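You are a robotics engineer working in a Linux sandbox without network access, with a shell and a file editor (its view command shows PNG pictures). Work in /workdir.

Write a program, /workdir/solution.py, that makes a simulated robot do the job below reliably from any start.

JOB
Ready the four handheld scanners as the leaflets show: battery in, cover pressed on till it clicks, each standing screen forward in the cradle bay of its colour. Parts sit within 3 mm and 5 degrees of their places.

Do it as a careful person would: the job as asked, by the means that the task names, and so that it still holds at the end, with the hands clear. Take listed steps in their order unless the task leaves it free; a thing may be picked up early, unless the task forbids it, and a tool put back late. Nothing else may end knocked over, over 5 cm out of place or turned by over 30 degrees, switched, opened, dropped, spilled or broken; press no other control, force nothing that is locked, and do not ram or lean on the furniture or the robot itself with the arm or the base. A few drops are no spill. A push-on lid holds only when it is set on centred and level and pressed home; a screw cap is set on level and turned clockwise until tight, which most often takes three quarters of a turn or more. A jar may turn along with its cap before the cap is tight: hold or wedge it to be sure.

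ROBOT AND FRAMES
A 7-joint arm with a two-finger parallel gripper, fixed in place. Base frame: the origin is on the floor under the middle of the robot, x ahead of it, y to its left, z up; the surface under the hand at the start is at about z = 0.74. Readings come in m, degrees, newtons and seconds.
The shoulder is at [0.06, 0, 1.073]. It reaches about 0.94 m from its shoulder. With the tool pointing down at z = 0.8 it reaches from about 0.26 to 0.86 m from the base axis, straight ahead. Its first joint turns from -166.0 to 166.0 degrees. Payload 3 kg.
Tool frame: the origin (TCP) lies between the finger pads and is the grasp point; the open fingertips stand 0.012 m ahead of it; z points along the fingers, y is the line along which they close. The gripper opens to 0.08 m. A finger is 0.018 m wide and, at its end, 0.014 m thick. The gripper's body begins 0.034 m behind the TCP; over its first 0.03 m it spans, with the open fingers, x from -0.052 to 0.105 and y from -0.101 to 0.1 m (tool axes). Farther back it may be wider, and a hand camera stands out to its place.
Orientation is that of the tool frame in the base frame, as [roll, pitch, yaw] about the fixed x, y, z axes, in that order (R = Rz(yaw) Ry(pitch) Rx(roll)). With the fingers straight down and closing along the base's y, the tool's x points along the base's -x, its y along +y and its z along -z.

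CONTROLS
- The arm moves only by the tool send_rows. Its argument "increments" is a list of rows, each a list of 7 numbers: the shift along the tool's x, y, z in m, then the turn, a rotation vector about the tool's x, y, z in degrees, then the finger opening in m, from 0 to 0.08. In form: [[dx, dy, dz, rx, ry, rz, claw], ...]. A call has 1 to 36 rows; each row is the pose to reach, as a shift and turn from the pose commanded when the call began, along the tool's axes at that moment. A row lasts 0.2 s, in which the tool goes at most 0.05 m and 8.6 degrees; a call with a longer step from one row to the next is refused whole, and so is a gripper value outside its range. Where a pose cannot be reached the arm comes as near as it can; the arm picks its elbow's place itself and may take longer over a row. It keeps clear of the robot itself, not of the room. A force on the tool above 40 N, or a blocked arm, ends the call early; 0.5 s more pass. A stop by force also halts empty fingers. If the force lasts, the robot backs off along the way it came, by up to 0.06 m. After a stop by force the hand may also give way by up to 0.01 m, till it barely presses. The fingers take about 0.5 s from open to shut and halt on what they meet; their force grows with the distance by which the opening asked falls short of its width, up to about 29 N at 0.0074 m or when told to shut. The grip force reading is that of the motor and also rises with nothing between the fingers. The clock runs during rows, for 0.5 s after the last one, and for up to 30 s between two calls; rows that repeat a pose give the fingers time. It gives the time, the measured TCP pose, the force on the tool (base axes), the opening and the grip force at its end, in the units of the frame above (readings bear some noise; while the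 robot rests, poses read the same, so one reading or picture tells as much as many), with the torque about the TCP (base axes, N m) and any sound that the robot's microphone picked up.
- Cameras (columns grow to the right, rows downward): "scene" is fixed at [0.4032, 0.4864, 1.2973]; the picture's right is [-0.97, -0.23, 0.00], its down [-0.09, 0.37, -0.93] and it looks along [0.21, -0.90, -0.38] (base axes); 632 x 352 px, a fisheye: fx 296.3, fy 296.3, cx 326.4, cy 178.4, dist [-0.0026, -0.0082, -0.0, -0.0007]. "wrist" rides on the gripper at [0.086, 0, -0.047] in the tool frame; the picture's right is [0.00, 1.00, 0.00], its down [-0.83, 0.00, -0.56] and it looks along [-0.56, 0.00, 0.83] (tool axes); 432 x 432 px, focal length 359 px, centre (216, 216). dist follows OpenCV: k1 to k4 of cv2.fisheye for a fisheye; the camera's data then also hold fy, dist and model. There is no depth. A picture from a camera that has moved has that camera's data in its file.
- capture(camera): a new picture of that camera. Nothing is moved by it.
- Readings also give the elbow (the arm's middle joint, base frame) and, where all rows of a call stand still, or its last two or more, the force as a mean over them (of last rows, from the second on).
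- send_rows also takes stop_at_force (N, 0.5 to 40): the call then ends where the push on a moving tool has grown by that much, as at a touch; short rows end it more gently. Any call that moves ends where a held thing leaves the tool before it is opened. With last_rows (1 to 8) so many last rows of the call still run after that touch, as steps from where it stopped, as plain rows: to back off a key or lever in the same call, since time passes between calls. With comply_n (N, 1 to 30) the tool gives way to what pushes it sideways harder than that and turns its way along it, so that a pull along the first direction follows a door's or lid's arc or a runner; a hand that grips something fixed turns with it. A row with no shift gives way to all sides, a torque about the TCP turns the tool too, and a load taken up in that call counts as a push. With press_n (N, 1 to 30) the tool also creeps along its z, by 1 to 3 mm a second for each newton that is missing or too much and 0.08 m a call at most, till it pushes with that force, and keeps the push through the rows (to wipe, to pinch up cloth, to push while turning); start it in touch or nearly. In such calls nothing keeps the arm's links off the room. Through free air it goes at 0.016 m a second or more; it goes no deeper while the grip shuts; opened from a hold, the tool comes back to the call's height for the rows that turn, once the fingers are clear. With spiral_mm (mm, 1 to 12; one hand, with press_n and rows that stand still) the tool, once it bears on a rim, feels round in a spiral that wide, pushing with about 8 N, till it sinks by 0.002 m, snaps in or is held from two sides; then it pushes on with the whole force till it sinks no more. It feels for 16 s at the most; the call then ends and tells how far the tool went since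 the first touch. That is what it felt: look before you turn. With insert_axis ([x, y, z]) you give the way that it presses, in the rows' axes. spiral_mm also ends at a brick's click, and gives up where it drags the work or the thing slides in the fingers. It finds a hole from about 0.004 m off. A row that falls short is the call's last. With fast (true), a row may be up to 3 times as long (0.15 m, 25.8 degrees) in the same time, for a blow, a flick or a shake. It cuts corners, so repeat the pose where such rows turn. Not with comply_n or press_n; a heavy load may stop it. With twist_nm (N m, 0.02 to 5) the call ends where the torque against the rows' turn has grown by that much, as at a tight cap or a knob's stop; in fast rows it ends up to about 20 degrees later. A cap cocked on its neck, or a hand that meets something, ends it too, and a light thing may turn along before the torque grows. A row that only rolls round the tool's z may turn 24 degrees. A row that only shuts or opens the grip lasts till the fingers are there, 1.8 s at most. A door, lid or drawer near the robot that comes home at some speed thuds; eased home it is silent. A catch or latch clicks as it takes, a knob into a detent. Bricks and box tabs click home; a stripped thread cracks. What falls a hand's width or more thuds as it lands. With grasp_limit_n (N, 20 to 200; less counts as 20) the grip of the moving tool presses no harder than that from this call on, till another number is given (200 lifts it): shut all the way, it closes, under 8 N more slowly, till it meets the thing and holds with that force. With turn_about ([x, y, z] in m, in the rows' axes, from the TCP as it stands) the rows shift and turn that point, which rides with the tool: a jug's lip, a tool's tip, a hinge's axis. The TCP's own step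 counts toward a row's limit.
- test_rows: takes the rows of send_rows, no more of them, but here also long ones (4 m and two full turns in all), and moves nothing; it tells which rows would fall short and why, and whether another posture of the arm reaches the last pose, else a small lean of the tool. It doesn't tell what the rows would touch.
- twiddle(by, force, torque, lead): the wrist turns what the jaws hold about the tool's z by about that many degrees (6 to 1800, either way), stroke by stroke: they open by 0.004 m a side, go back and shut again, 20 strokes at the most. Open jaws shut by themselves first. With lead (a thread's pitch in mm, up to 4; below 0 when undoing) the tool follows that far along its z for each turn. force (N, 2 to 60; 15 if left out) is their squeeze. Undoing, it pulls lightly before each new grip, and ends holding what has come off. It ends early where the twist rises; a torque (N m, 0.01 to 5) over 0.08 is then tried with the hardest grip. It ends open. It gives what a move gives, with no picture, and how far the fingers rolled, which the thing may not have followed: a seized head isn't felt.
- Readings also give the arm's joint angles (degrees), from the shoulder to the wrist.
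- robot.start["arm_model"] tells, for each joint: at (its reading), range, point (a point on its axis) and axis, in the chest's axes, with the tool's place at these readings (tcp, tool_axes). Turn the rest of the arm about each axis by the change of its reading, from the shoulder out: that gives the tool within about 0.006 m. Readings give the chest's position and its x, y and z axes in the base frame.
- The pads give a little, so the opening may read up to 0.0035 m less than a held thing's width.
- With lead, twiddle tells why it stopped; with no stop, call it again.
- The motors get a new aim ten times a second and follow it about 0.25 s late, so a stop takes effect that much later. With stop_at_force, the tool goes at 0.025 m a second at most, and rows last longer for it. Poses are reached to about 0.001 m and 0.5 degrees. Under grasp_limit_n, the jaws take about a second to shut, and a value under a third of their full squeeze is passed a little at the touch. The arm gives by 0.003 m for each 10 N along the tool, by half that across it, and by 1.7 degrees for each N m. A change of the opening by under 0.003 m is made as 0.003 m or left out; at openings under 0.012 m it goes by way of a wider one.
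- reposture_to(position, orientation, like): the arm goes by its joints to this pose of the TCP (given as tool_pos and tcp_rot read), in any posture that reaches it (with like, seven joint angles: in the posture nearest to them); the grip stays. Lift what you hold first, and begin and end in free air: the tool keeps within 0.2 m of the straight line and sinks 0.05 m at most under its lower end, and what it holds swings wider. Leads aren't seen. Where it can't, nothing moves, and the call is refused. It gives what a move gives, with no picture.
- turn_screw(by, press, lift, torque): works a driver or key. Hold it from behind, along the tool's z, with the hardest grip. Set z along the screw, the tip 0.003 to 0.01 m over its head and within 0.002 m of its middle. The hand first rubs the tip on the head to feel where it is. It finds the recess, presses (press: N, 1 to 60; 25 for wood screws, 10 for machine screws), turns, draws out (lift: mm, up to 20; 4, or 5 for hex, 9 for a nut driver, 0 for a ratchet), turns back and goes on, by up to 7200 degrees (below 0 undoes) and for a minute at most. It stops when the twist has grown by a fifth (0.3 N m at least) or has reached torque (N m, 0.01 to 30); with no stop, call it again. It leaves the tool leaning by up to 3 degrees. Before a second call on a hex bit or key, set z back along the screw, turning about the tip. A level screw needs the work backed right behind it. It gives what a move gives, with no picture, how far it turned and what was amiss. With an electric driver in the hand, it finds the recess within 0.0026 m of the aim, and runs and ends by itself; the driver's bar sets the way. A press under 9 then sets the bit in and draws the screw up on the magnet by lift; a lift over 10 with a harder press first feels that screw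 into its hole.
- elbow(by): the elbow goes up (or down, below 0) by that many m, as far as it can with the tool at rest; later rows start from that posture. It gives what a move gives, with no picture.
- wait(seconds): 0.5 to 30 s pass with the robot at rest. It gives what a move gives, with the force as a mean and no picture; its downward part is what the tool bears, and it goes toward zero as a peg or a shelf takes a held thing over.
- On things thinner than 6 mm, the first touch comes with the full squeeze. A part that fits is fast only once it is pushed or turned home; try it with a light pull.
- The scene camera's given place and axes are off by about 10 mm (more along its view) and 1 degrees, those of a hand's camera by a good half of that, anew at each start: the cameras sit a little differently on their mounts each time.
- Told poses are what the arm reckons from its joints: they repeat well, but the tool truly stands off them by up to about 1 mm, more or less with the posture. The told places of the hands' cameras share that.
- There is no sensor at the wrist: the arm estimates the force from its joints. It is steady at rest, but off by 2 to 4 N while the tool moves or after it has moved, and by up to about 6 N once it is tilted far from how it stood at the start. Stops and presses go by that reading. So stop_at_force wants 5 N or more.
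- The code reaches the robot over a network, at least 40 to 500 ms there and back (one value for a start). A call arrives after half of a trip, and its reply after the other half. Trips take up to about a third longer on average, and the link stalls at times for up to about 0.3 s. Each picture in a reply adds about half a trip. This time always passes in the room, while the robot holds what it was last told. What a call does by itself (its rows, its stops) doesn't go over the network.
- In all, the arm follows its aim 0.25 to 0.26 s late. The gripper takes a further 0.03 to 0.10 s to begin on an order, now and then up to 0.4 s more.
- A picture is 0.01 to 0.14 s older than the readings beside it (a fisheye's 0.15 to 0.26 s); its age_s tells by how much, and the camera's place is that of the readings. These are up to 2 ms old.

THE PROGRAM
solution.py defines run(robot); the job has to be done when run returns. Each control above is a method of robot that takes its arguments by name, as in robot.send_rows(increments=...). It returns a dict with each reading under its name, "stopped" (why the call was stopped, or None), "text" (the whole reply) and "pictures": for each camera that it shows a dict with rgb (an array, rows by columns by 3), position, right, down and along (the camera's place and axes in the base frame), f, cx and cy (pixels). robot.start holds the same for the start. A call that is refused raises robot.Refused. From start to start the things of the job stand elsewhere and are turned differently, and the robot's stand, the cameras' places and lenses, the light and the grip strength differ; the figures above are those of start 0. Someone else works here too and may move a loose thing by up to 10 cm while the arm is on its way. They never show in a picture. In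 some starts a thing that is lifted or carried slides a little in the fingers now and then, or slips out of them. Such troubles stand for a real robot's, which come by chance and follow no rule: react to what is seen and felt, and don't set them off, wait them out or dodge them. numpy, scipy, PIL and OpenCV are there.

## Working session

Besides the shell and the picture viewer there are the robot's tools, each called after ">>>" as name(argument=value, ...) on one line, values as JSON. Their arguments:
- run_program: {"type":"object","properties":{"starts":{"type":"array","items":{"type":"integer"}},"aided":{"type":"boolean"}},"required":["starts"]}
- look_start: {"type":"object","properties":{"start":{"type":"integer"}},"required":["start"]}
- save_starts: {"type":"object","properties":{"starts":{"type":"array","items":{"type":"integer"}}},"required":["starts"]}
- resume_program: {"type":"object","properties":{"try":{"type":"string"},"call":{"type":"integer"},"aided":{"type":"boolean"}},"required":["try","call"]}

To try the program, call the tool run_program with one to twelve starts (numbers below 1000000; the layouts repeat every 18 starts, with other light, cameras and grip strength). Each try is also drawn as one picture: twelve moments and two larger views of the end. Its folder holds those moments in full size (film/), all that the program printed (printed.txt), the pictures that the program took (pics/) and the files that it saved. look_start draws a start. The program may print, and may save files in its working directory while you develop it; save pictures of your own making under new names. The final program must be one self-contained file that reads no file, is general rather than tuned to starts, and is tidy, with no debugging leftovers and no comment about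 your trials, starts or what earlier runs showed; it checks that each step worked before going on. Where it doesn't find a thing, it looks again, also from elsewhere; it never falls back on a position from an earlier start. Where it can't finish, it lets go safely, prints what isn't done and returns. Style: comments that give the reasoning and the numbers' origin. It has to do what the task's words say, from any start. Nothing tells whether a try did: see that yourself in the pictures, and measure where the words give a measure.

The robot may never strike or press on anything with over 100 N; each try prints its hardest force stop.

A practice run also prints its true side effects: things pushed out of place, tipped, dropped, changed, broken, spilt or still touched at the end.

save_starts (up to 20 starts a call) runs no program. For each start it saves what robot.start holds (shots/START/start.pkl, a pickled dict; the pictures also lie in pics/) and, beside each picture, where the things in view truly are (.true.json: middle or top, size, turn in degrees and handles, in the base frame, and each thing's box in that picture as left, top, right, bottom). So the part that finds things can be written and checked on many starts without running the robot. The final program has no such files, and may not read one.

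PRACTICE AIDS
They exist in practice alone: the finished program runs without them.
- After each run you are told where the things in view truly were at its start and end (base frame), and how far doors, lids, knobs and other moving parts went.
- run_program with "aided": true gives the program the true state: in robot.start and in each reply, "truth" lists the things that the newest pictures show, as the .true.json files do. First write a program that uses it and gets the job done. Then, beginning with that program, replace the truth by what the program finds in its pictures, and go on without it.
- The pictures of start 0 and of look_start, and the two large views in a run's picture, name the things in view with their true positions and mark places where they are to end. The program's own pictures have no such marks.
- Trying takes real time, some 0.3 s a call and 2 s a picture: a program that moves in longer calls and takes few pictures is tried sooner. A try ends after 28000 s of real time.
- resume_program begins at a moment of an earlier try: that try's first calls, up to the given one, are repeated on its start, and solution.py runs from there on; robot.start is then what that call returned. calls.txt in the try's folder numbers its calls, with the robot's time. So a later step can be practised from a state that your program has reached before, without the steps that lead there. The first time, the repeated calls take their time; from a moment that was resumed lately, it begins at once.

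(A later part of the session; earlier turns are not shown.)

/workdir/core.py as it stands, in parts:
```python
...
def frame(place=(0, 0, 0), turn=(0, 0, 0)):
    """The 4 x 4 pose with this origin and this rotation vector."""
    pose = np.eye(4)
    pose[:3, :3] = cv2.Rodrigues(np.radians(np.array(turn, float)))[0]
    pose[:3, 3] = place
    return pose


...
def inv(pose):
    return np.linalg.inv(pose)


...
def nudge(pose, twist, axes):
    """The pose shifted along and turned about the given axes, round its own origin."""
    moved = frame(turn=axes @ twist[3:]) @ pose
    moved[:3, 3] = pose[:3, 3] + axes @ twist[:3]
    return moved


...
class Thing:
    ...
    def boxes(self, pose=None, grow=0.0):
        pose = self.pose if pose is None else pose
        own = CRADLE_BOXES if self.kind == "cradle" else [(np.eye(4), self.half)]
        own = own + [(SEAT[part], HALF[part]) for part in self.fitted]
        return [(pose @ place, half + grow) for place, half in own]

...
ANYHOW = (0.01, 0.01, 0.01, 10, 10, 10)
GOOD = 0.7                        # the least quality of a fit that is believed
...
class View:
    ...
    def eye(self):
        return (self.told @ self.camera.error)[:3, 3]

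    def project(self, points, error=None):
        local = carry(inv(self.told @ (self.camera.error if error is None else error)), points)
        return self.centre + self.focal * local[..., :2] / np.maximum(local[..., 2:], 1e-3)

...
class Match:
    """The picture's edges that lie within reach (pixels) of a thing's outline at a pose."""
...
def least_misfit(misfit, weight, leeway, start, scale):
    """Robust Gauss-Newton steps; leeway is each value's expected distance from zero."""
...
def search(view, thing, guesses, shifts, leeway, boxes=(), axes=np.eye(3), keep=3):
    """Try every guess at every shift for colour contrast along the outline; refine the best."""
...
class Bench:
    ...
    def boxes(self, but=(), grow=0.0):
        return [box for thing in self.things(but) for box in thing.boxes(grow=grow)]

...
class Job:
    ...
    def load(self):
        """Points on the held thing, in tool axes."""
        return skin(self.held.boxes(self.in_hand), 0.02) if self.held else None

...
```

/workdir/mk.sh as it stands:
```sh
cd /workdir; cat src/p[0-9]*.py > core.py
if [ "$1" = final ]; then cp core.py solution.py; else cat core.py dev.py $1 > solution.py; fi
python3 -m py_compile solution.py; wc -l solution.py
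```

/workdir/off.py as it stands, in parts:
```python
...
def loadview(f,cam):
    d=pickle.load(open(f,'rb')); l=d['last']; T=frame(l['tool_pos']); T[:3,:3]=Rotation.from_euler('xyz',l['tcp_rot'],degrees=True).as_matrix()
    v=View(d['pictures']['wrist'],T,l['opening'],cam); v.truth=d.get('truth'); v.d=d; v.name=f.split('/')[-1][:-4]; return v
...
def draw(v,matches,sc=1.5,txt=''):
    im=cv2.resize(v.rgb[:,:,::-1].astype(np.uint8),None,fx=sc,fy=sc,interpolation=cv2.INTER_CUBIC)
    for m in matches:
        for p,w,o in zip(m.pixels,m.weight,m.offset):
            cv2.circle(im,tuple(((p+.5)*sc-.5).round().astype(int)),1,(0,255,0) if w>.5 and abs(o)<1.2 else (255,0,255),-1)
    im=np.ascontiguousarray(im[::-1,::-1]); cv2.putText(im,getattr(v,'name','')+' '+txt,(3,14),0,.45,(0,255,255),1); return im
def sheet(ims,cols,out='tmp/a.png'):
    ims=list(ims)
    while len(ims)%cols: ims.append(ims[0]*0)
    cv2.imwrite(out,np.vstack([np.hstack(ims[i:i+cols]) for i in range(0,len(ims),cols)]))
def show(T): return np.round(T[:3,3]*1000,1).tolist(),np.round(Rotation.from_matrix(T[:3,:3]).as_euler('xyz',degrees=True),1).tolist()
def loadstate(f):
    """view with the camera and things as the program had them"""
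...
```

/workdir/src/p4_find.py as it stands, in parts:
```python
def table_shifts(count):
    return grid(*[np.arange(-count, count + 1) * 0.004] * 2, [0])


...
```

View /workdir/tmp/ends038.png

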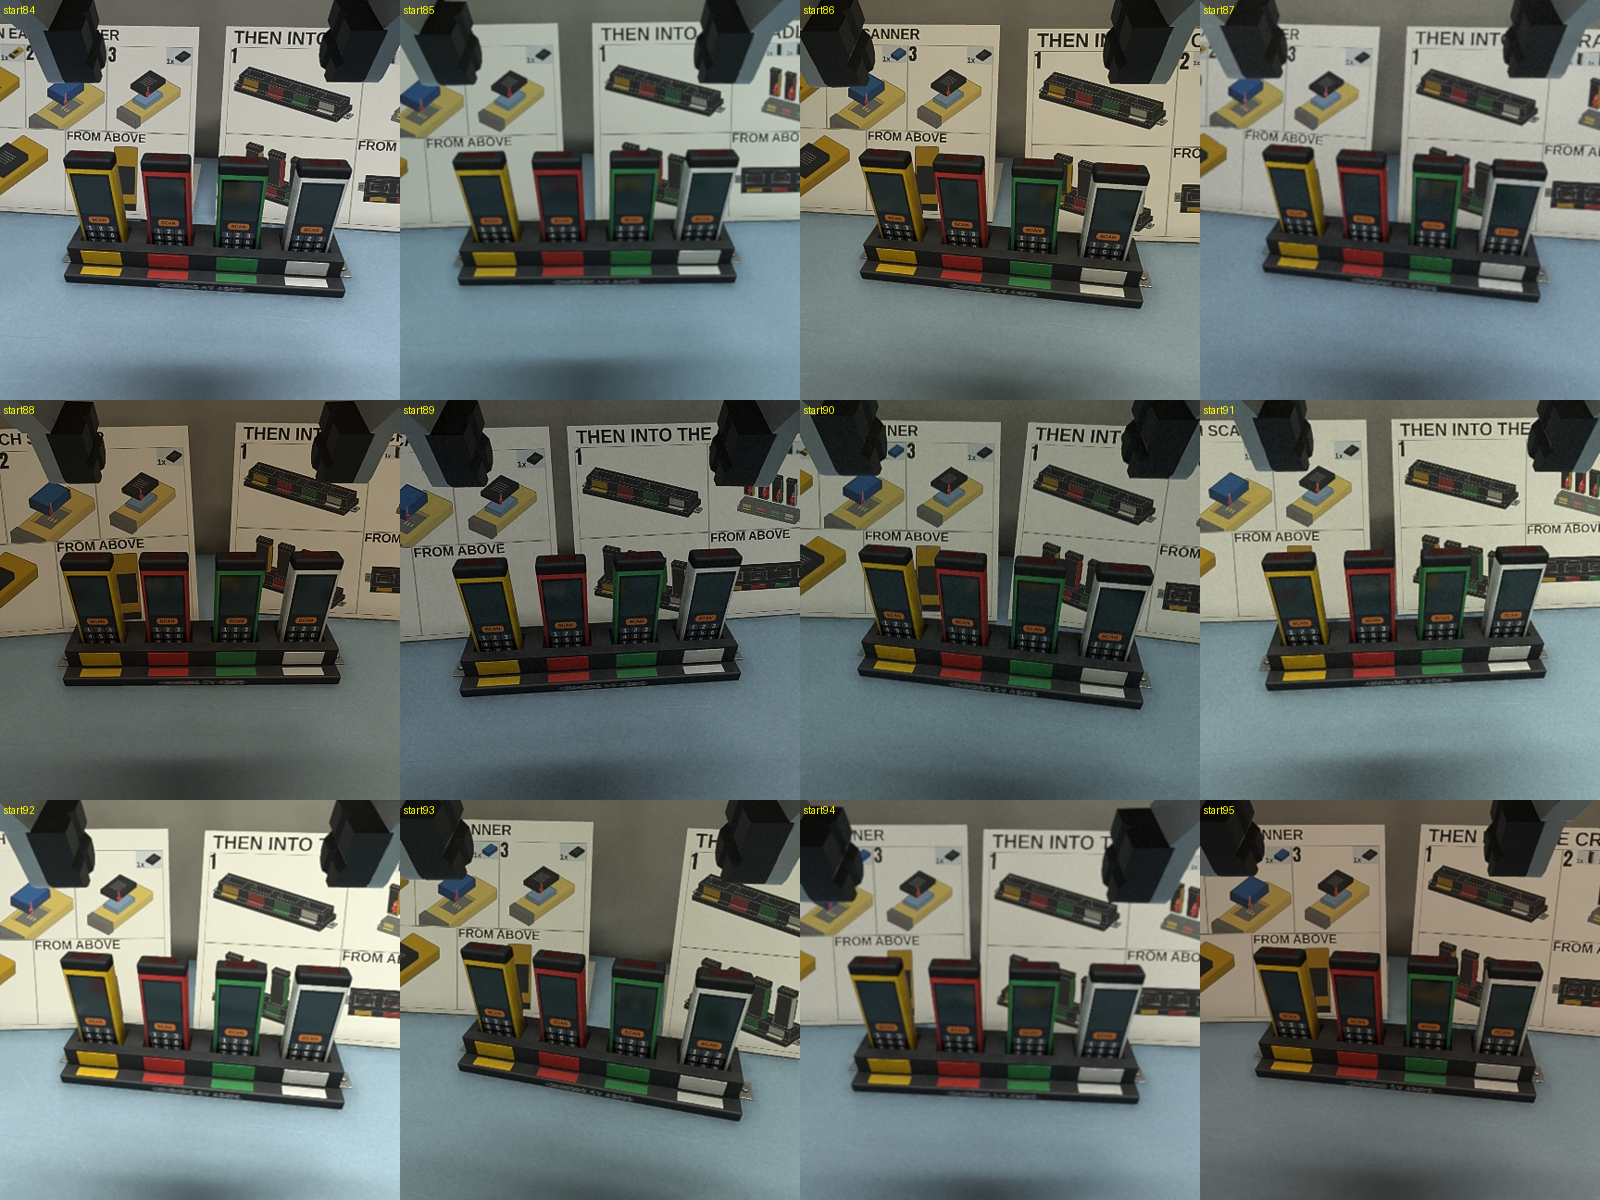

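View /workdir/tmp/seats038a.png

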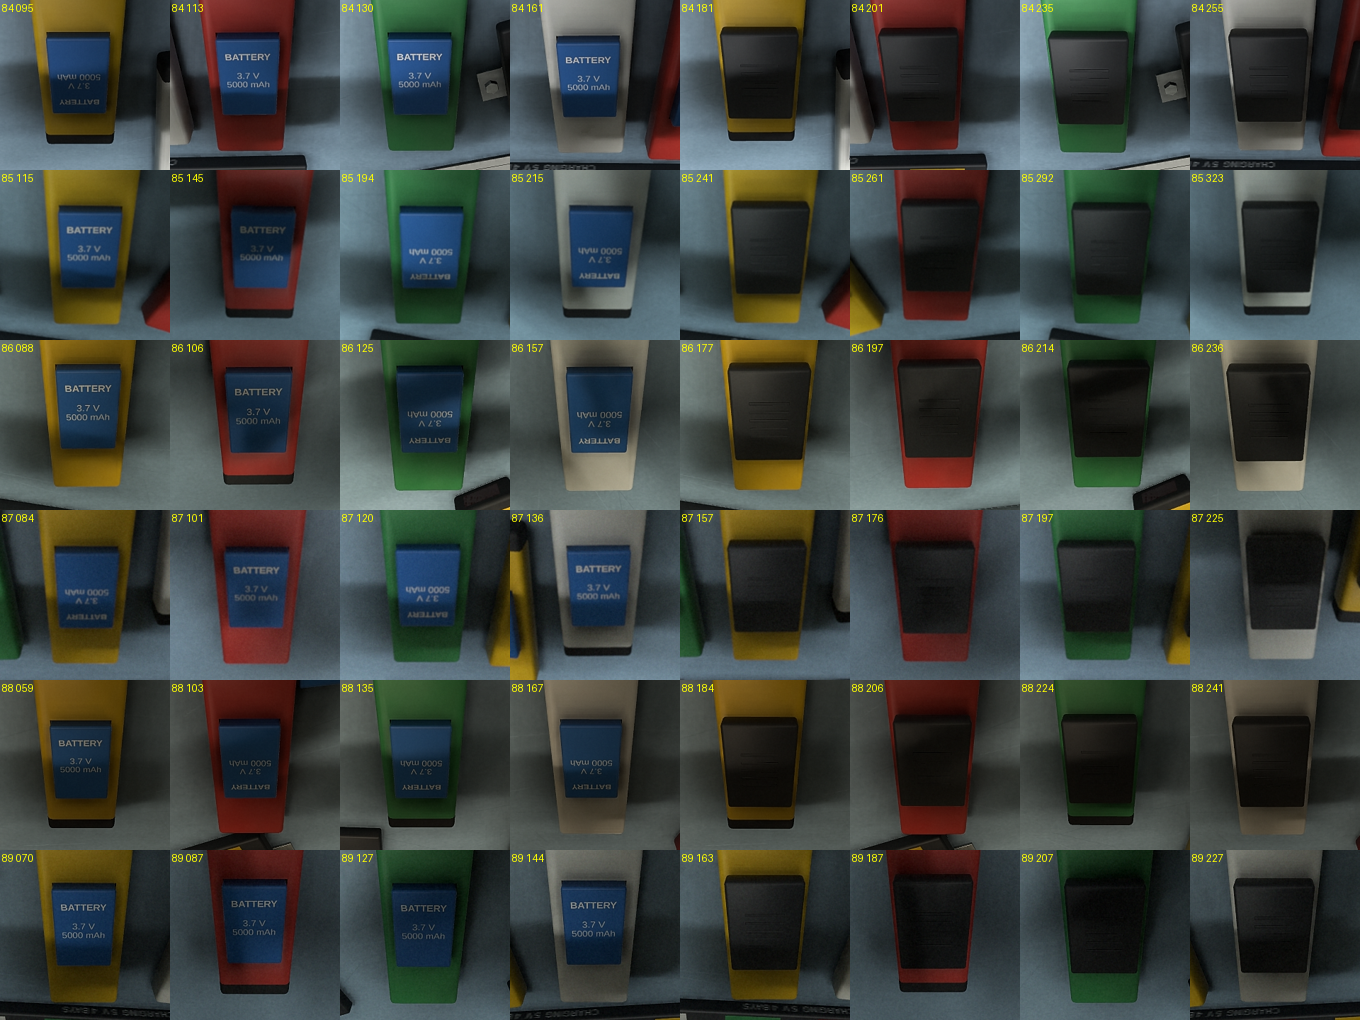

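View /workdir/tmp/seats038b.png

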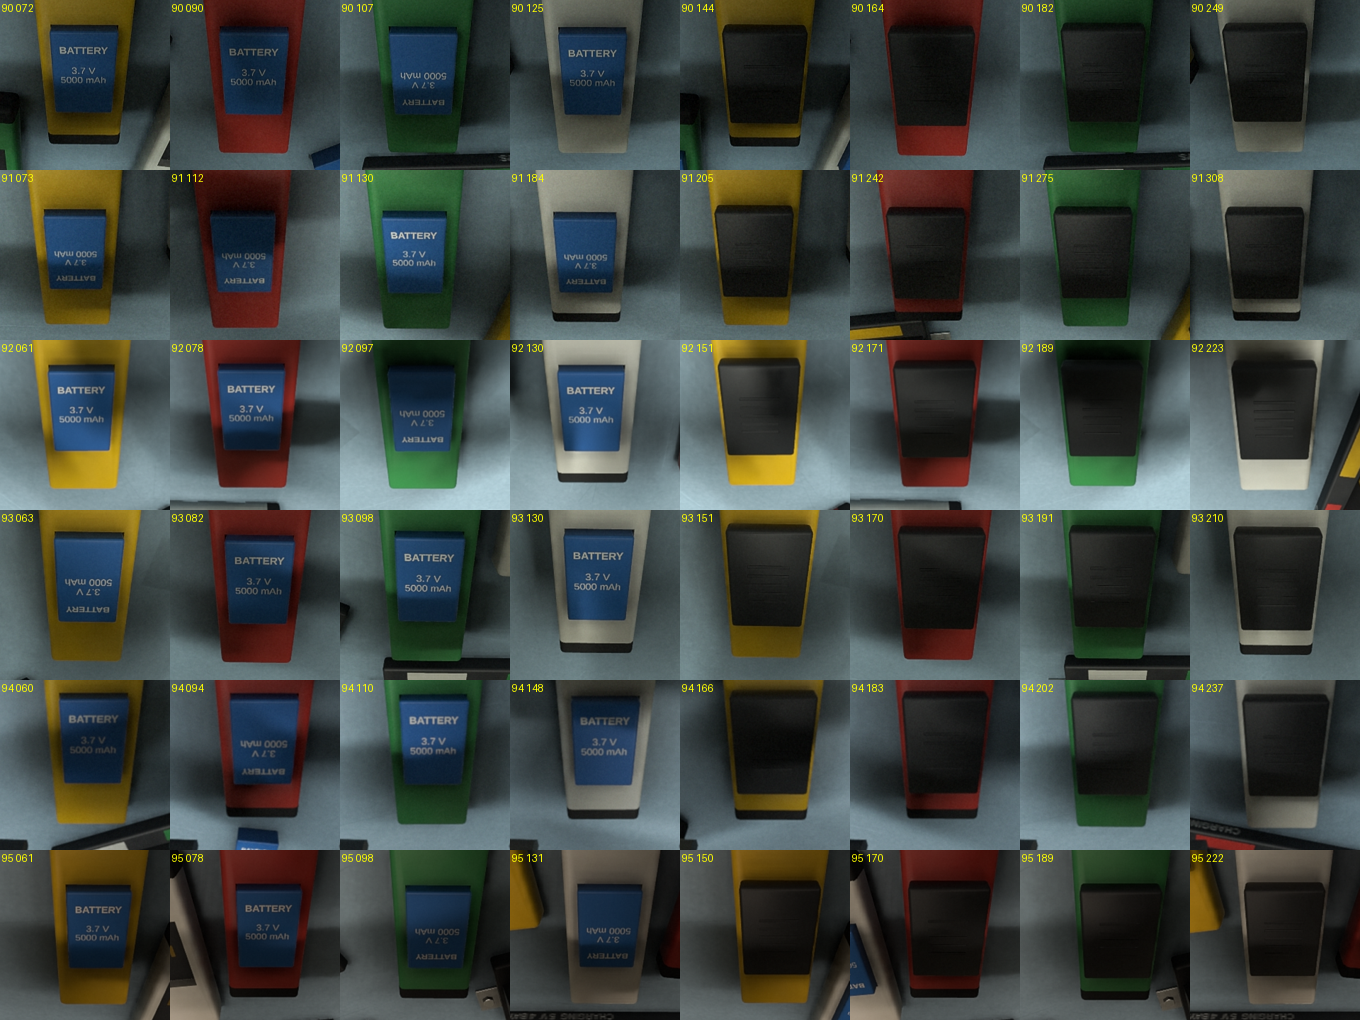

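```bash
cd /workdir && cp solution.py tmp/final_037.py && cat dev.py | head -120 && sh mk.sh
```

```text
# ===== development logging =====
import pickle as _pk, time as _tm, os as _os
_LOG=open('log.txt','w'); _T={'truth':{},'n':0,'calls':0,'cpu':_tm.process_time()}
def L(*a):
    _LOG.write(' '.join(str(x) for x in a).replace('np.float64','')+'\n'); _LOG.flush()
def _r(x,k=1,m=1000): return np.round(np.array(x,float)*m,k).tolist()
def _show(T): return _r(T[:3,3]),_r(Rotation.from_matrix(T[:3,:3]).as_euler('xyz',degrees=True),1,1)
_STD=('time','tool_pos','tcp_rot','wrist_force','moment','opening','finger_force','joint angles','elbow','chest position','chest axes',"joints allow a turn about the tool's z of")
class _R:
    def __init__(s,r): s._r=r; s.start=r.start; s.Refused=r.Refused
    def __getattr__(s,n):
        def f(**k):
            if _T['calls']>1000: raise RuntimeError('too many calls')
            rep=getattr(s._r,n)(**k); _T['calls']+=1
            if n!='capture': _T.setdefault('all',[]).append((n,k,{a:b for a,b in rep.items() if a not in('pictures','truth')}))
            if n=='capture': _T['cap']=rep
            else:
                extra=[l for l in rep['text'].split('\n') if l.split(':')[0] not in _STD]
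                L('   c%d'%_T['calls'],n[:4],len(k.get('increments',[])),{a:b for a,b in k.items() if a!='increments'} or '','t',rep['time'],_r(rep['tool_pos']),'F',rep['wrist_force'],'o',rep['opening'],rep['finger_force'],'q',np.round(rep['joint angles']).astype(int).tolist(),extra or '')
            return rep
        return f
_look=Job.look
def look(s):
    v=_look(s); _T['n']+=1; cap=_T['cap']
    cap['last']={k:x for k,x in s.arm.reply.items() if k not in('pictures','truth')}
    cap['state']=dict(camera=dict(vars(s.camera)),held=s.held and s.held.name,in_hand=s.in_hand,things=[(t.kind,t.colour,t.pose,list(t.fitted),t.lost,t.docked) for t in [s.bench.cradle,*s.bench.scanners,*s.bench.parts]])
    _pk.dump(cap,open('v%03d.pkl'%_T['n'],'wb')); L('  LOOK v%03d'%_T['n'],'c%d'%_T['calls']); _moved(s,cap); return v
Job.look=look
def _moved(s,cap):
    """say when the truth differs from the belief: moved things and slides"""
    ts=cap.get('truth') or []
    if not ts: return
    if s.held:
        p=s.arm.tool@s.in_hand; key={'battery':'blue','cover':'cover'}.get(s.held.kind,s.held.colour)
        c=[t for t in ts if key in t['name']]
        if c:
            t=min(c,key=lambda t:np.linalg.norm(p[:3,3]-t['centre'])); d=s.arm.tool[:3,:3].T@(np.array(t['centre'])-p[:3,3]); dt=t['tilt']-angle(p[:3,2],Z)
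            if np.linalg.norm(d)>0.003 or abs(dt)>2.5: L('  ?? HELD',s.held.name,'truly off by',_r(d),'tilt %.0f vs %.0f'%(t['tilt'],angle(p[:3,2],Z)))
def _truth(pose):
    ts=_T['cap'].get('truth') or []
    if not ts: return ''
    t=min(ts,key=lambda t:np.linalg.norm(pose[:3,3]-t['centre'])); return 'T',t['name'][:9],_r(pose[:3,3]-t['centre']),t.get('yaw'),t.get('tilt')
_refine=refine
def refine(view,thing,start,leeway,*a,**k):
    p,m=_refine(view,thing,start,leeway,*a,**k)
    import sys
    who=sys._getframe(1).f_code.co_name
    if who not in('search','<listcomp>','measure_part') and not (who=='contradicted' and m.quality>0.85 and gap(p,start)<0.003):
        L('    fit',who,thing.name,'q %.2f seen %.2f'%(m.quality,m.seen),'d',_show(inv(start)@p),_truth(p))
    return p,m
def _wrap(cls,name,after=None):
    f=getattr(cls,name)
    def g(s,*a,**k):
        L(name.upper(),*[x.name if isinstance(x,Thing) else x for x in a if isinstance(x,(Thing,str))],'cpu %.0f'%(_tm.process_time()-_T['cpu']))
        try: r=f(s,*a,**k)
        except Setback as e:
            if not getattr(e,'told',0): L('!! SETBACK',e); e.told=1
            raise
        if after: L('  ->',name,after(s,r))
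        return r
    setattr(cls,name,g)
for _n in('fit','fetch','shift','set_down','dock','raise_up','recover','check_seat','line_up','turn_on_tail','inspect'): _wrap(Job,_n)
_wrap(Job,'calibrate',lambda s,r:(_show(s.camera.error),s.camera.table))
_wrap(Job,'get_bearings',lambda s,r:(s.bench.missing(),_show(s.bench.cradle.pose),s.bench.bays))
_wrap(Job,'seek',lambda s,r:s.bench.missing())
_wrap(Job,'reach_for',lambda s,r:(_r(polar(r.aim),3,1),r.opening,r.width))
for _n in('measure_part','measure_hang'): _wrap(Job,_n,lambda s,r:(True,_show(s.in_hand),0))
_lower=Job.lower
def lower(s,aim,*a,**k):
    r=_lower(s,aim,*a,**k); L('  -> lower',_r(s.arm.aim[:3]-aim[:3]),_r([wrap(s.arm.aim[3]-aim[3]),s.arm.aim[4]-aim[4]],2,1)); return r
Job.lower=lower
_run=run
def run(robot):
    try: _run(_R(robot))
    finally: _pk.dump(_T.get('all'),open('calls.pkl','wb'))
    L('END cpu %.0f'%(_tm.process_time()-_T['cpu']))
_up=upturned
def upturned(view,part):
    r=_up(view,part); L('    face',part.name,'upturned' if r else 'upright',_truth(part.pose) if _T['cap'].get('truth') else ''); return r
2110 solution.py
```

>>> run_program(starts=[85,94], aided=true)

```text
start 85: the program ran to its end; ended at 806 s after 477 calls; force stops 0; side effects: none; picture: runs/039_start85/film.png
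truly, at the start (base frame, m): yellow handheld scanner middle [0.607, -0.044, 0.752], turned 101.0 degrees; blue battery middle [0.631, 0.214, 0.748], turned 86.0 degrees; red handheld scanner middle [0.604, 0.061, 0.752], turned 78.0 degrees; blue battery middle [0.777, 0.336, 0.748], turned -85.0 degrees; green handheld scanner middle [0.614, -0.157, 0.752], turned 105.0 degrees; blue battery middle [0.771, 0.242, 0.748], turned -34.0 degrees; white handheld scanner middle [0.42, 0.177, 0.752], turned -42.0 degrees; blue battery middle [0.581, 0.391, 0.748], turned 62.0 degrees; black battery cover middle [0.628, -0.313, 0.746], turned -102.0 degrees; black battery cover middle [0.478, -0.287, 0.746], turned 22.0 degrees; black battery cover middle [0.759, -0.264, 0.746], turned 106.0 degrees; black battery cover middle [0.785, -0.379, 0.746], turned -18.0 degrees
truly, at the end (base frame, m): yellow handheld scanner middle [0.78, 0.131, 0.831], turned 90.0 degrees; red handheld scanner middle [0.78, 0.043, 0.831], turned 90.0 degrees; green handheld scanner middle [0.78, -0.045, 0.831], turned 90.0 degrees; white handheld scanner middle [0.78, -0.133, 0.831], turned 90.0 degrees
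Setback: the battery is no longer where it was.
Setback: the red scanner is no longer where it was.
Setback: the green scanner is no longer where it was.
Setback: the battery is no longer where it was.
Setback: the battery does not go onto the white scanner.
Setback: the cover is no longer where it was.
Setback: the cover is no longer where it was.

start 94: the program ran to its end; ended at 488 s after 291 calls; force stops 0; side effects: none; picture: runs/039_start94/film.png
truly, at the start (base frame, m): yellow handheld scanner middle [0.543, 0.414, 0.752], turned 112.0 degrees; blue battery middle [0.346, 0.575, 0.748], turned -80.0 degrees; red handheld scanner middle [0.38, 0.738, 0.752], turned -25.0 degrees; blue battery middle [0.288, 0.423, 0.748], turned 160.0 degrees; green handheld scanner middle [0.713, 0.323, 0.752], turned 124.0 degrees; blue battery middle [0.252, 0.654, 0.748], turned 156.0 degrees; white handheld scanner middle [0.433, 0.524, 0.752], turned 151.0 degrees; blue battery middle [0.167, 0.725, 0.748], turned 19.0 degrees; black battery cover middle [0.421, 0.234, 0.746], turned 88.0 degrees; black battery cover middle [0.646, 0.21, 0.746], turned 45.0 degrees; black battery cover middle [0.372, 0.326, 0.746], turned 45.0 degrees; black battery cover middle [0.816, 0.16, 0.746], turned 56.0 degrees
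truly, at the end (base frame, m): yellow handheld scanner middle [0.494, 0.681, 0.831], turned 135.0 degrees; red handheld scanner middle [0.556, 0.618, 0.831], turned 135.0 degrees; green handheld scanner middle [0.618, 0.556, 0.831], turned 135.0 degrees; white handheld scanner middle [0.68, 0.494, 0.831], turned 135.0 degrees; black battery cover middle [0.507, 0.694, 0.835], turned 135.0 degrees
```

```bash
cd /workdir && grep -v "^   c[0-9]" runs/039_start85/log.txt | cut -c1-220 | head -120; echo; grep -h "> calibrate" runs/0[23]*/log.txt | cut -c1-120 | tail -25
```

```text
SEEK cpu 0
  -> seek ['cradle', 'yellow scanner', 'red scanner', 'green scanner', 'white scanner', 'battery', 'battery', 'battery', 'battery', 'cover', 'cover', 'cover', 'cover']
GET_BEARINGS cpu 0
  LOOK v001 c3
  LOOK v002 c6
  LOOK v003 c9
  LOOK v004 c12
  LOOK v005 c14
  LOOK v006 c16
  LOOK v007 c18
  LOOK v008 c21
  LOOK v009 c23
CALIBRATE cpu 5
  LOOK v010 c27
  LOOK v011 c29
  LOOK v012 c31
  LOOK v013 c33
  LOOK v014 c35
  LOOK v015 c37
  LOOK v016 c41
  LOOK v017 c43
  LOOK v018 c45
  LOOK v019 c47
  LOOK v020 c49
  LOOK v021 c51
  LOOK v022 c55
  LOOK v023 c57
  LOOK v024 c59
  LOOK v025 c61
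  LOOK v026 c63
  LOOK v027 c65
  LOOK v028 c68
  LOOK v029 c70
  LOOK v030 c72
  LOOK v031 c74
  LOOK v032 c76
  -> calibrate (([-4.6, -4.9, -5.4], [-0.4, 0.5, -1.0]), (0.7419252467267521))
  LOOK v033 c79
  -> get_bearings ([], ([782.6, 0.3, 741.9], [0.0, 0.0, 1.5]), {'yellow': 0.132, 'red': 0.044, 'green': -0.044, 'white': -0.132})
SEEK cpu 11
  -> seek []
FIT yellow scanner battery cpu 11
FETCH battery cpu 11
SET_DOWN cpu 11
REACH_FOR battery cpu 11
SET_DOWN cpu 11
  LOOK v034 c81
    fit contradicted battery q 1.00 seen 1.00 d ([3.0, -0.0, -0.1], [0.0, 0.0, -0.8]) ('T', 'blue batt', [0.7, -0.5, 2.3], 86.0, 0)
    fit contradicted battery q 1.00 seen 1.00 d ([-6.5, 3.4, 1.5], [0.0, 0.0, 0.5]) ('T', 'blue batt', [-0.4, 3.7, 3.9], -34.0, 0)
    face battery upright ('T', 'blue batt', [0.7, -0.5, 2.4], 86.0, 0)
  -> lower [-0.1, 0.1, 0.1] [0.01, -0.2]
  -> reach_for ([0.61, 20.476, 0.763, -22.786, 0.0], (0.052), (0.038))
LINE_UP yellow scanner battery cpu 12
  LOOK v035 c87
MEASURE_PART cpu 12
  -> measure_part (True, ([1.4, 0.1, 12.6], [-180.0, 0.0, -180.0]), 0)
    fit measure_scanner yellow scanner q 0.87 seen 0.57 d ([-0.7, 0.3, -0.1], [0.0, 0.0, 0.2]) ('T', 'yellow ha', [-0.7, -0.3, 1.8], 101.0, 0)
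  -> lower [-0.0, -0.1, 2.3] [-0.04, -0.0]
  LOOK v036 c92
    fit measure_scanner yellow scanner q 0.90 seen 0.48 d ([-0.2, 0.0, -0.7], [0.0, 0.0, 0.3]) ('T', 'yellow ha', [-1.4, 0.7, 1.1], 102.0, 0)
CHECK_SEAT yellow scanner battery cpu 12
  LOOK v037 c95
    fit measure_scanner yellow scanner q 0.87 seen 0.93 d ([-0.7, 0.8, 1.2], [0.0, 0.0, -0.1]) ('T', 'yellow ha', [-0.6, 0.1, 2.3], 102.0, 0)
    fit check_seat battery q 0.87 seen 0.80 d ([-0.3, -0.3, -0.1], [1.0, 0.8, 0.4]) ('T', 'blue batt', [0.0, -0.4, 2.7], 102.0, 0)
SEEK cpu 12
  -> seek []
FIT red scanner battery cpu 12
FETCH battery cpu 12
SET_DOWN cpu 12
REACH_FOR battery cpu 12
SET_DOWN cpu 12
  LOOK v038 c97
    fit contradicted battery q 0.24 seen 1.00 d ([0.3, -2.5, 0.5], [0.0, 0.0, -0.2]) ('T', 'blue batt', [4.4, 7.3, 2.9], 62.0, 0)
!! SETBACK the battery is no longer where it was
RECOVER cpu 12
SEEK cpu 12
  -> seek []
FIT red scanner battery cpu 12
FETCH battery cpu 12
SET_DOWN cpu 12
REACH_FOR battery cpu 12
SET_DOWN cpu 12
  LOOK v039 c100
    face battery upright ('T', 'blue batt', [0.5, -0.6, 2.4], 62.0, 0)
  -> lower [0.2, -0.0, -0.7] [-0.23, -0.1]
  -> reach_for ([0.651, 36.823, 0.763, -63.195, 0.0], (0.052), (0.038))
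LINE_UP red scanner battery cpu 12
  LOOK v040 c106
MEASURE_PART cpu 12
  -> measure_part (True, ([1.7, 0.3, 13.0], [180.0, 0.0, 0.0]), 0)
    fit measure_scanner red scanner q 0.48 seen 0.61 d ([2.3, 2.3, -0.8], [0.0, 0.0, 0.1]) ('T', 'red handh', [2.4, -0.7, 1.2], 78.0, 0)
!! SETBACK the red scanner is no longer where it was
RECOVER cpu 12
SEEK cpu 12
INSPECT cpu 12
  LOOK v041 c110
  LOOK v042 c112
  LOOK v043 c114
  LOOK v044 c116
    fit contradicted yellow scanner q 0.82 seen 0.96 d ([-5.2, 0.6, 0.2], [0.0, 0.0, -0.1]) ('T', 'yellow ha', [4.6, 0.6, 2.5], 102.0, 0)
    fit in_berth red scanner q 0.00 seen 0.29 d ([0.0, 0.0, 0.0], [0.0, 0.0, 0.0]) ('T', 'red handh', [177.5, -16.7, 80.7], 78.0, 0)
    fit in_berth red scanner q 0.00 seen 0.00 d ([0.0, 0.0, 0.0], [0.0, 0.0, 0.0]) ('T', 'red handh', [177.5, -16.7, 80.7], 78.0, 0)
    fit in_berth red scanner q 0.00 seen 0.43 d ([0.0, 0.0, 0.0], [0.0, 0.0, 0.0]) ('T', 'red handh', [177.5, -16.7, 80.7], 78.0, 0)
    fit in_berth red scanner q 0.08 seen 0.59 d ([-0.3, 1.1, 0.4], [-0.3, -0.4, 1.4]) ('T', 'red handh', [177.9, -17.8, 80.4], 78.0, 0)
    fit contradicted yellow scanner q 0.81 seen 0.96 d ([-0.1, 0.1, 0.4], [0.0, 0.0, -0.0]) ('T', 'yellow ha', [4.7, 0.6, 2.3], 102.0, 0)
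    fit contradicted red scanner q 0.99 seen 0.81 d ([-2.5, 2.2, -0.2], [-0.0, 0.0, 0.2]) ('T', 'red handh', [2.1, -4.1, 1.7], 78.0, 0)
  -> seek []
FIT red scanner battery cpu 15
LINE_UP red scanner battery cpu 15
  LOOK v045 c118
MEASURE_PART cpu 15
  -> measure_part (True, ([2.4, 1.4, 13.2], [180.0, 0.0, 0.0]), 0)
    fit measure_scanner red scanner q 0.87 seen 0.54 d ([1.5, -2.8, -0.1], [0.0, -0.0, 0.2]) ('T', 'red handh', [1.1, -1.0, 1.8], 78.0, 0)
  LOOK v046 c120
MEASURE_PART cpu 15
  -> measure_part (True, ([2.3, 1.5, 12.7], [180.0, 0.0, 0.0]), 0)
    fit measure_scanner red scanner q 0.85 seen 0.52 d ([0.1, 0.0, 0.0], [0.0, -0.0, 0.0]) ('T', 'red handh', [1.0, -1.0, 1.8], 78.0, 0)
  -> lower [0.2, 0.3, 1.3] [-0.08, -0.1]
  LOOK v047 c123
    fit measure_scanner red scanner q 0.79 seen 0.43 d ([0.3, 0.1, -0.5], [0.0, -0.0, 0.2]) ('T', 'red handh', [0.7, -1.0, 1.3], 78.0, 0)

  -> calibrate (([-1.6, 1.6, 13.1], [0.2, 0.6, -0.6]), (0.740539137690865))
  -> calibrate (([0.9, -3.8, -10.3], [0.1, -0.3, -0.6]), (0.7408307165261292))
  -> calibrate (([-2.3, -3.3, 0.1], [0.1, -0.3, 0.2]), (0.7408093780394283))
  -> calibrate (([0.7, 0.9, -5.5], [0.2, -0.8, 0.6]), (0.7414193124636974))
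  -> calibrate (([0.2, 0.7, 1.6], [0.0, 0.1, -0.5]), (0.7402559838798877))
  -> calibrate (([-5.1, 0.6, -7.6], [-1.1, 0.3, -0.2]), (0.74051298841812))
  -> calibrate (([-2.2, 2.8, -0.7], [0.4, 0.1, -0.0]), (0.7414988004059735))
  -> calibrate (([-4.7, -1.6, -3.7], [-0.5, 0.0, -0.4]), (0.7415669311826927))
  -> calibrate (([-1.1, -5.8, 12.1], [0.1, 0.2, 0.3]), (0.7408989766636528))
  -> calibrate (([2.8, -1.8, 7.5], [-0.2, -0.2, 0.2]), (0.7414694485159572))
  -> calibrate (([-1.1, 2.2, -1.6], [0.0, -0.1, -0.3]), (0.7410992153315329))
  -> calibrate (([0.8, 1.4, -5.9], [0.3, -0.8, 0.3]), (0.7420411976323027))
  -> calibrate (([-1.7, -0.8, 4.1], [0.2, 0.1, -0.2]), (0.7408798623722253))
  -> calibrate (([3.6, -2.2, -17.0], [-0.3, 0.1, -0.7]), (0.7404879795335017))
  -> calibrate (([0.8, -4.1, 4.0], [-0.4, 0.0, 0.4]), (0.7409438593565686))
  -> calibrate (([4.7, 2.5, 3.5], [0.2, 0.2, -0.0]), (0.7403611072791844))
  -> calibrate (([-3.1, -0.2, 4.5], [-0.7, -0.5, 0.8]), (0.741263301860314))
  -> calibrate (([-5.5, -1.0, -3.7], [-0.3, 0.2, -0.3]), (0.7413497113324059))
  -> calibrate (([1.5, -2.6, 10.9], [0.6, 0.1, -0.5]), (0.7409215642529658))
  -> calibrate (([-1.4, 0.1, 8.6], [-0.7, 0.3, 0.2]), (0.7412790573136122))
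  -> calibrate (([2.4, -1.5, 7.5], [-0.1, -0.1, 0.1]), (0.7413733966165773))
  -> calibrate (([0.7, 1.5, -5.7], [0.3, -0.8, 0.4]), (0.7418661617748035))
  -> calibrate (([-1.9, 3.3, -0.8], [0.4, 0.0, -0.1]), (0.7417389340784967))
  -> calibrate (([-4.6, -4.9, -5.4], [-0.4, 0.5, -1.0]), (0.7419252467267521))
  -> calibrate (([-4.7, 7.0, 6.1], [-0.0, -0.2, -0.1]), (0.7401443837269275))
```

```bash
cd /workdir && cat off.py; python3 - <<'E'
import pickle
for n in (1,10,11,12,27,33,38):
    c=pickle.load(open('runs/039_start85/v%03d.pkl'%n,'rb'))
    p=c['pictures']['wrist']
    print(n,{k:v for k,v in p.items() if k!='rgb'})
print(c['truth'][:2])
E
```

```text
import pickle,glob,time,sys,numpy as np,cv2
exec(''.join(open(f).read() for f in sorted(glob.glob('/workdir/src/p[0-9]*.py'))))
def loadview(f,cam):
    d=pickle.load(open(f,'rb')); l=d['last']; T=frame(l['tool_pos']); T[:3,:3]=Rotation.from_euler('xyz',l['tcp_rot'],degrees=True).as_matrix()
    v=View(d['pictures']['wrist'],T,l['opening'],cam); v.truth=d.get('truth'); v.d=d; v.name=f.split('/')[-1][:-4]; return v
def cam0():
    c=Camera(); c.error=frame(np.array([-4.75,-1.47,-3.39])/1000,np.degrees(np.array([-6.8,.5,-7.9])/1000)); c.table=0.7412; c.doubt=0.001
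    c.white=table_colour([loadview('runs/004_start0/s0.pkl',c).rgb]); return c
def draw(v,matches,sc=1.5,txt=''):
    im=cv2.resize(v.rgb[:,:,::-1].astype(np.uint8),None,fx=sc,fy=sc,interpolation=cv2.INTER_CUBIC)
    for m in matches:
        for p,w,o in zip(m.pixels,m.weight,m.offset):
            cv2.circle(im,tuple(((p+.5)*sc-.5).round().astype(int)),1,(0,255,0) if w>.5 and abs(o)<1.2 else (255,0,255),-1)
    im=np.ascontiguousarray(im[::-1,::-1]); cv2.putText(im,getattr(v,'name','')+' '+txt,(3,14),0,.45,(0,255,255),1); return im
def sheet(ims,cols,out='tmp/a.png'):
    ims=list(ims)
    while len(ims)%cols: ims.append(ims[0]*0)
    cv2.imwrite(out,np.vstack([np.hstack(ims[i:i+cols]) for i in range(0,len(ims),cols)]))
def show(T): return np.round(T[:3,3]*1000,1).tolist(),np.round(Rotation.from_matrix(T[:3,:3]).as_euler('xyz',degrees=True),1).tolist()
def loadstate(f):
    """view with the camera and things as the program had them"""
    d=pickle.load(open(f,'rb')); st=d['state']; c=Camera(); vars(c).update(st['camera'])
    v=loadview(f,c); b=Bench(); b.camera=c; b.scanners=[]; b.parts=[]
    for kind,col,pose,fitted,lost,docked in st['things']:
        t=Thing(kind,col if kind=='scanner' else None,pose); t.fitted=list(fitted); t.lost=lost; t.docked=docked; t.redraw()
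        if kind=='cradle': b.cradle=t
        elif kind=='scanner': b.scanners.append(t)
        else: b.parts.append(t)
    v.in_hand=st['in_hand']; v.heldname=st['held']
    return v,b
1 {'position': array([ 0.3084, -0.2093,  1.0882]), 'right': array([0.6427, 0.7661, 0.0018]), 'down': array([ 0.6317, -0.5312,  0.5646]), 'along': array([ 0.4336, -0.3617, -0.8253]), 'f': 359.3, 'cx': 216.0, 'cy': 216.0, 'age_s': 0.031}
10 {'position': array([0.5872, 0.1427, 0.947 ]), 'right': array([ 0.957 ,  0.2903, -0.0023]), 'down': array([ 0.2659, -0.873 ,  0.4088]), 'along': array([ 0.1167, -0.3918, -0.9126]), 'f': 359.3, 'cx': 216.0, 'cy': 216.0, 'age_s': 0.036}
11 {'position': array([0.4415, 0.1044, 0.8997]), 'right': array([0.2313, 0.9729, 0.0047]), 'down': array([ 0.5942, -0.145 ,  0.7911]), 'along': array([ 0.7704, -0.1802, -0.6116]), 'f': 359.3, 'cx': 216.0, 'cy': 216.0, 'age_s': 0.041}
12 {'position': array([0.5907, 0.0619, 0.9547]), 'right': array([-0.1207,  0.9927,  0.0018]), 'down': array([0.987 , 0.1198, 0.1072]), 'along': array([ 0.1062,  0.0147, -0.9942]), 'f': 359.3, 'cx': 216.0, 'cy': 216.0, 'age_s': 0.038}
27 {'position': array([ 0.7138, -0.2206,  0.931 ]), 'right': array([-0.5787, -0.8155, -0.0062]), 'down': array([-0.6748,  0.4746,  0.5652]), 'along': array([-0.4579,  0.3313, -0.8249]), 'f': 359.3, 'cx': 216.0, 'cy': 216.0, 'age_s': 0.041}
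33 {'position': array([6.0660e-01, 1.0000e-03, 1.1308e+00]), 'right': array([-0.0041,  1.    ,  0.0033]), 'down': array([0.9255, 0.0025, 0.3788]), 'along': array([ 0.3788,  0.0045, -0.9255]), 'f': 359.3, 'cx': 216.0, 'cy': 216.0, 'age_s': 0.047}
38 {'position': array([0.5081, 0.4334, 0.8913]), 'right': array([4.401e-01, 8.980e-01, 6.000e-04]), 'down': array([ 0.7435, -0.3647,  0.5605]), 'along': array([ 0.5035, -0.2461, -0.8282]), 'f': 359.3, 'cx': 216.0, 'cy': 216.0, 'age_s': 0.046}
[{'name': 'yellow handheld scanner', 'centre': [0.608, -0.045, 0.752], 'size': [0.056, 0.15, 0.024], 'yaw': 102.0, 'tilt': 0, 'foot_top_z': [0.74, 0.764]}, {'name': 'blue battery', 'centre': [0.604, -0.045, 0.764], 'size': [0.038, 0.058, 0.017], 'yaw': 102.0, 'tilt': 0, 'foot_top_z': [0.756, 0.773]}]
```

```bash
cd /workdir && grep -h -o '"f": [0-9.]*' runs/03[78]_*/pics/000_wrist.json | sort | uniq -c; cat > tmp/cal85.py <<'E'
import sys
sys.path.insert(0,'/workdir')
from off import *
run=sys.argv[1]
ims=[]
v,b=loadstate(run+'/v010.pkl'); cam=b.camera
groups={}
for n in range(10,33):
    v=loadview(run+'/v%03d.pkl'%n,cam)
    # which scanner is in the middle
    sc=min(b.scanners,key=lambda s:np.linalg.norm(v.project(s.pose[None,:3,3])[0]-216))
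    pose,m=search(v,sc,[sc.pose],table_shifts(6),ANYHOW,b.boxes([sc]))
    print(n,sc.name,'q %.2f seen %.2f'%(m.quality,m.seen),show(inv(sc.pose)@pose))
    groups.setdefault(sc,[]).append(m)
for sc,ms in groups.items():
    ms=[m for m in ms if m.quality>GOOD]
    c=cam; c.error=np.eye(4); t0=c.table
    start, values = sc.pose, np.zeros(12)
    leeway = (0.02, 0.02, 0.002, 0, 0, 10) + (0.007,) * 3 + (0.7,) * 3
    def misfit(guess):
        pose, error = nudge(start, guess[:6], np.eye(3)), frame(guess[6:9], guess[9:])
        return np.concatenate([match.misfit(pose, error) for match in ms])
    for scale in (10, 3, 1, 0.6, 0.5):
        weight = np.concatenate([match.weight for match in ms])
        values = least_misfit(misfit, weight, leeway, values, scale)
        pose, c.error = nudge(start, values[:6], np.eye(3)), frame(values[6:9], values[9:])
        if scale <= 1:
            ms = [Match(match.view, sc, pose, 3, b.boxes([sc])) for match in ms]
    print(sc.name,show(c.error),'dz',values[2],[round(m.quality,2) for m in ms],show(pose))
    ims+=[draw(m.view,[m],0.62) for m in ms]
    while len(ims)%6: ims.append(ims[0]*0)
sheet(ims,6)
print([(t['name'],t['centre'],t['yaw']) for t in v.truth if 'scanner' in t['name']])
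E
python3 tmp/cal85.py runs/039_start85
```

```text
     24 "f": 359.3
10 red scanner q 0.99 seen 1.00 ([-0.6, 8.7, -1.4], [-0.8, -0.4, 0.1])
11 red scanner q 1.00 seen 1.00 ([-2.0, 1.9, 1.2], [0.2, 0.3, -0.0])
12 red scanner q 1.00 seen 1.00 ([1.9, 1.9, -2.2], [-0.5, 0.8, 0.2])
13 red scanner q 0.98 seen 1.00 ([6.7, -0.8, -0.7], [0.9, 0.4, 0.2])
14 red scanner q 0.98 seen 1.00 ([9.3, 3.5, -2.6], [0.7, 1.0, 0.1])
15 red scanner q 0.98 seen 1.00 ([10.9, 9.3, -0.2], [-0.4, 0.0, 0.2])
16 yellow scanner q 0.98 seen 1.00 ([3.7, 4.2, -1.8], [-0.8, -0.2, 0.2])
17 yellow scanner q 0.85 seen 1.00 ([-1.3, -0.9, 1.7], [-0.9, 0.1, -0.2])
18 yellow scanner q 1.00 seen 1.00 ([2.0, -2.8, -2.6], [0.8, 1.0, 0.1])
19 yellow scanner q 0.97 seen 1.00 ([4.5, -7.7, -0.1], [1.3, 0.1, 0.2])
20 yellow scanner q 0.98 seen 1.00 ([8.8, -6.2, -3.0], [-1.4, 0.7, 0.2])
21 yellow scanner q 0.93 seen 1.00 ([13.5, -1.8, -0.1], [1.0, 0.2, -0.1])
22 green scanner q 0.97 seen 1.00 ([6.7, 6.2, -1.2], [-0.9, -0.1, 0.3])
23 green scanner q 0.88 seen 1.00 ([0.4, 2.3, 1.3], [-0.5, -0.2, -0.0])
24 green scanner q 1.00 seen 1.00 ([3.1, -0.0, -2.0], [0.9, 0.1, 0.3])
25 green scanner q 0.99 seen 1.00 ([4.4, -5.2, -0.0], [1.5, 0.2, 0.2])
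26 green scanner q 0.99 seen 1.00 ([9.1, -4.2, -2.3], [1.4, 0.7, 0.3])
27 green scanner q 0.94 seen 1.00 ([14.4, -1.4, 0.2], [0.8, 0.1, 0.2])
28 white scanner q 0.96 seen 1.00 ([-5.3, -3.7, -1.8], [0.9, 0.3, 0.1])
29 white scanner q 1.00 seen 1.00 ([-2.9, 2.9, -3.3], [-0.6, -0.9, 0.2])
30 white scanner q 0.94 seen 1.00 ([-4.9, 8.2, 0.2], [-1.8, 0.2, 0.4])
31 white scanner q 0.95 seen 1.00 ([-8.6, 7.0, -3.7], [1.6, 1.1, 0.2])
32 white scanner q 0.94 seen 1.00 ([-13.8, 3.6, -0.0], [-0.9, -0.4, -0.2])
red scanner ([-4.6, -2.8, -5.8], [0.1, 0.3, 1.1]) dz 0.0022383672397825395 [np.float64(0.99), np.float64(0.85), np.float64(0.69), np.float64(0.98), np.float64(0.98), np.float64(0.91)] ([604.3, 60.0, 754.2], [0.0, 0.0, 167.8])
yellow scanner ([-4.1, -3.2, -5.0], [0.1, 0.2, -1.0]) dz 0.0014690789492674092 [np.float64(0.98), np.float64(0.45), np.float64(0.9), np.float64(0.92), np.float64(0.98), np.float64(0.81)] ([607.2, -45.1, 753.5], [0.0, 0.0, -167.0])
green scanner ([-4.4, -5.2, -3.6], [-0.4, 0.3, -1.6]) dz 0.0009668746879973244 [np.float64(0.96), np.float64(0.54), np.float64(1.0), np.float64(0.79), np.float64(0.99), np.float64(0.82)] ([614.5, -157.9, 753.0], [0.0, 0.0, -162.4])
white scanner ([-4.6, -4.9, -5.4], [-0.4, 0.5, -1.0]) dz 0.0019252467267521327 [np.float64(0.96), np.float64(0.99), np.float64(0.86), np.float64(0.95), np.float64(0.91)] ([421.1, 175.9, 753.9], [0.0, 0.0, 49.7])
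[('yellow handheld scanner', [0.607, -0.044, 0.752], 101.0), ('red handheld scanner', [0.604, 0.061, 0.752], 78.0), ('green handheld scanner', [0.614, -0.157, 0.752], 105.0), ('white handheld scanner', [0.42, 0.177, 0.752], -42.0)]
```

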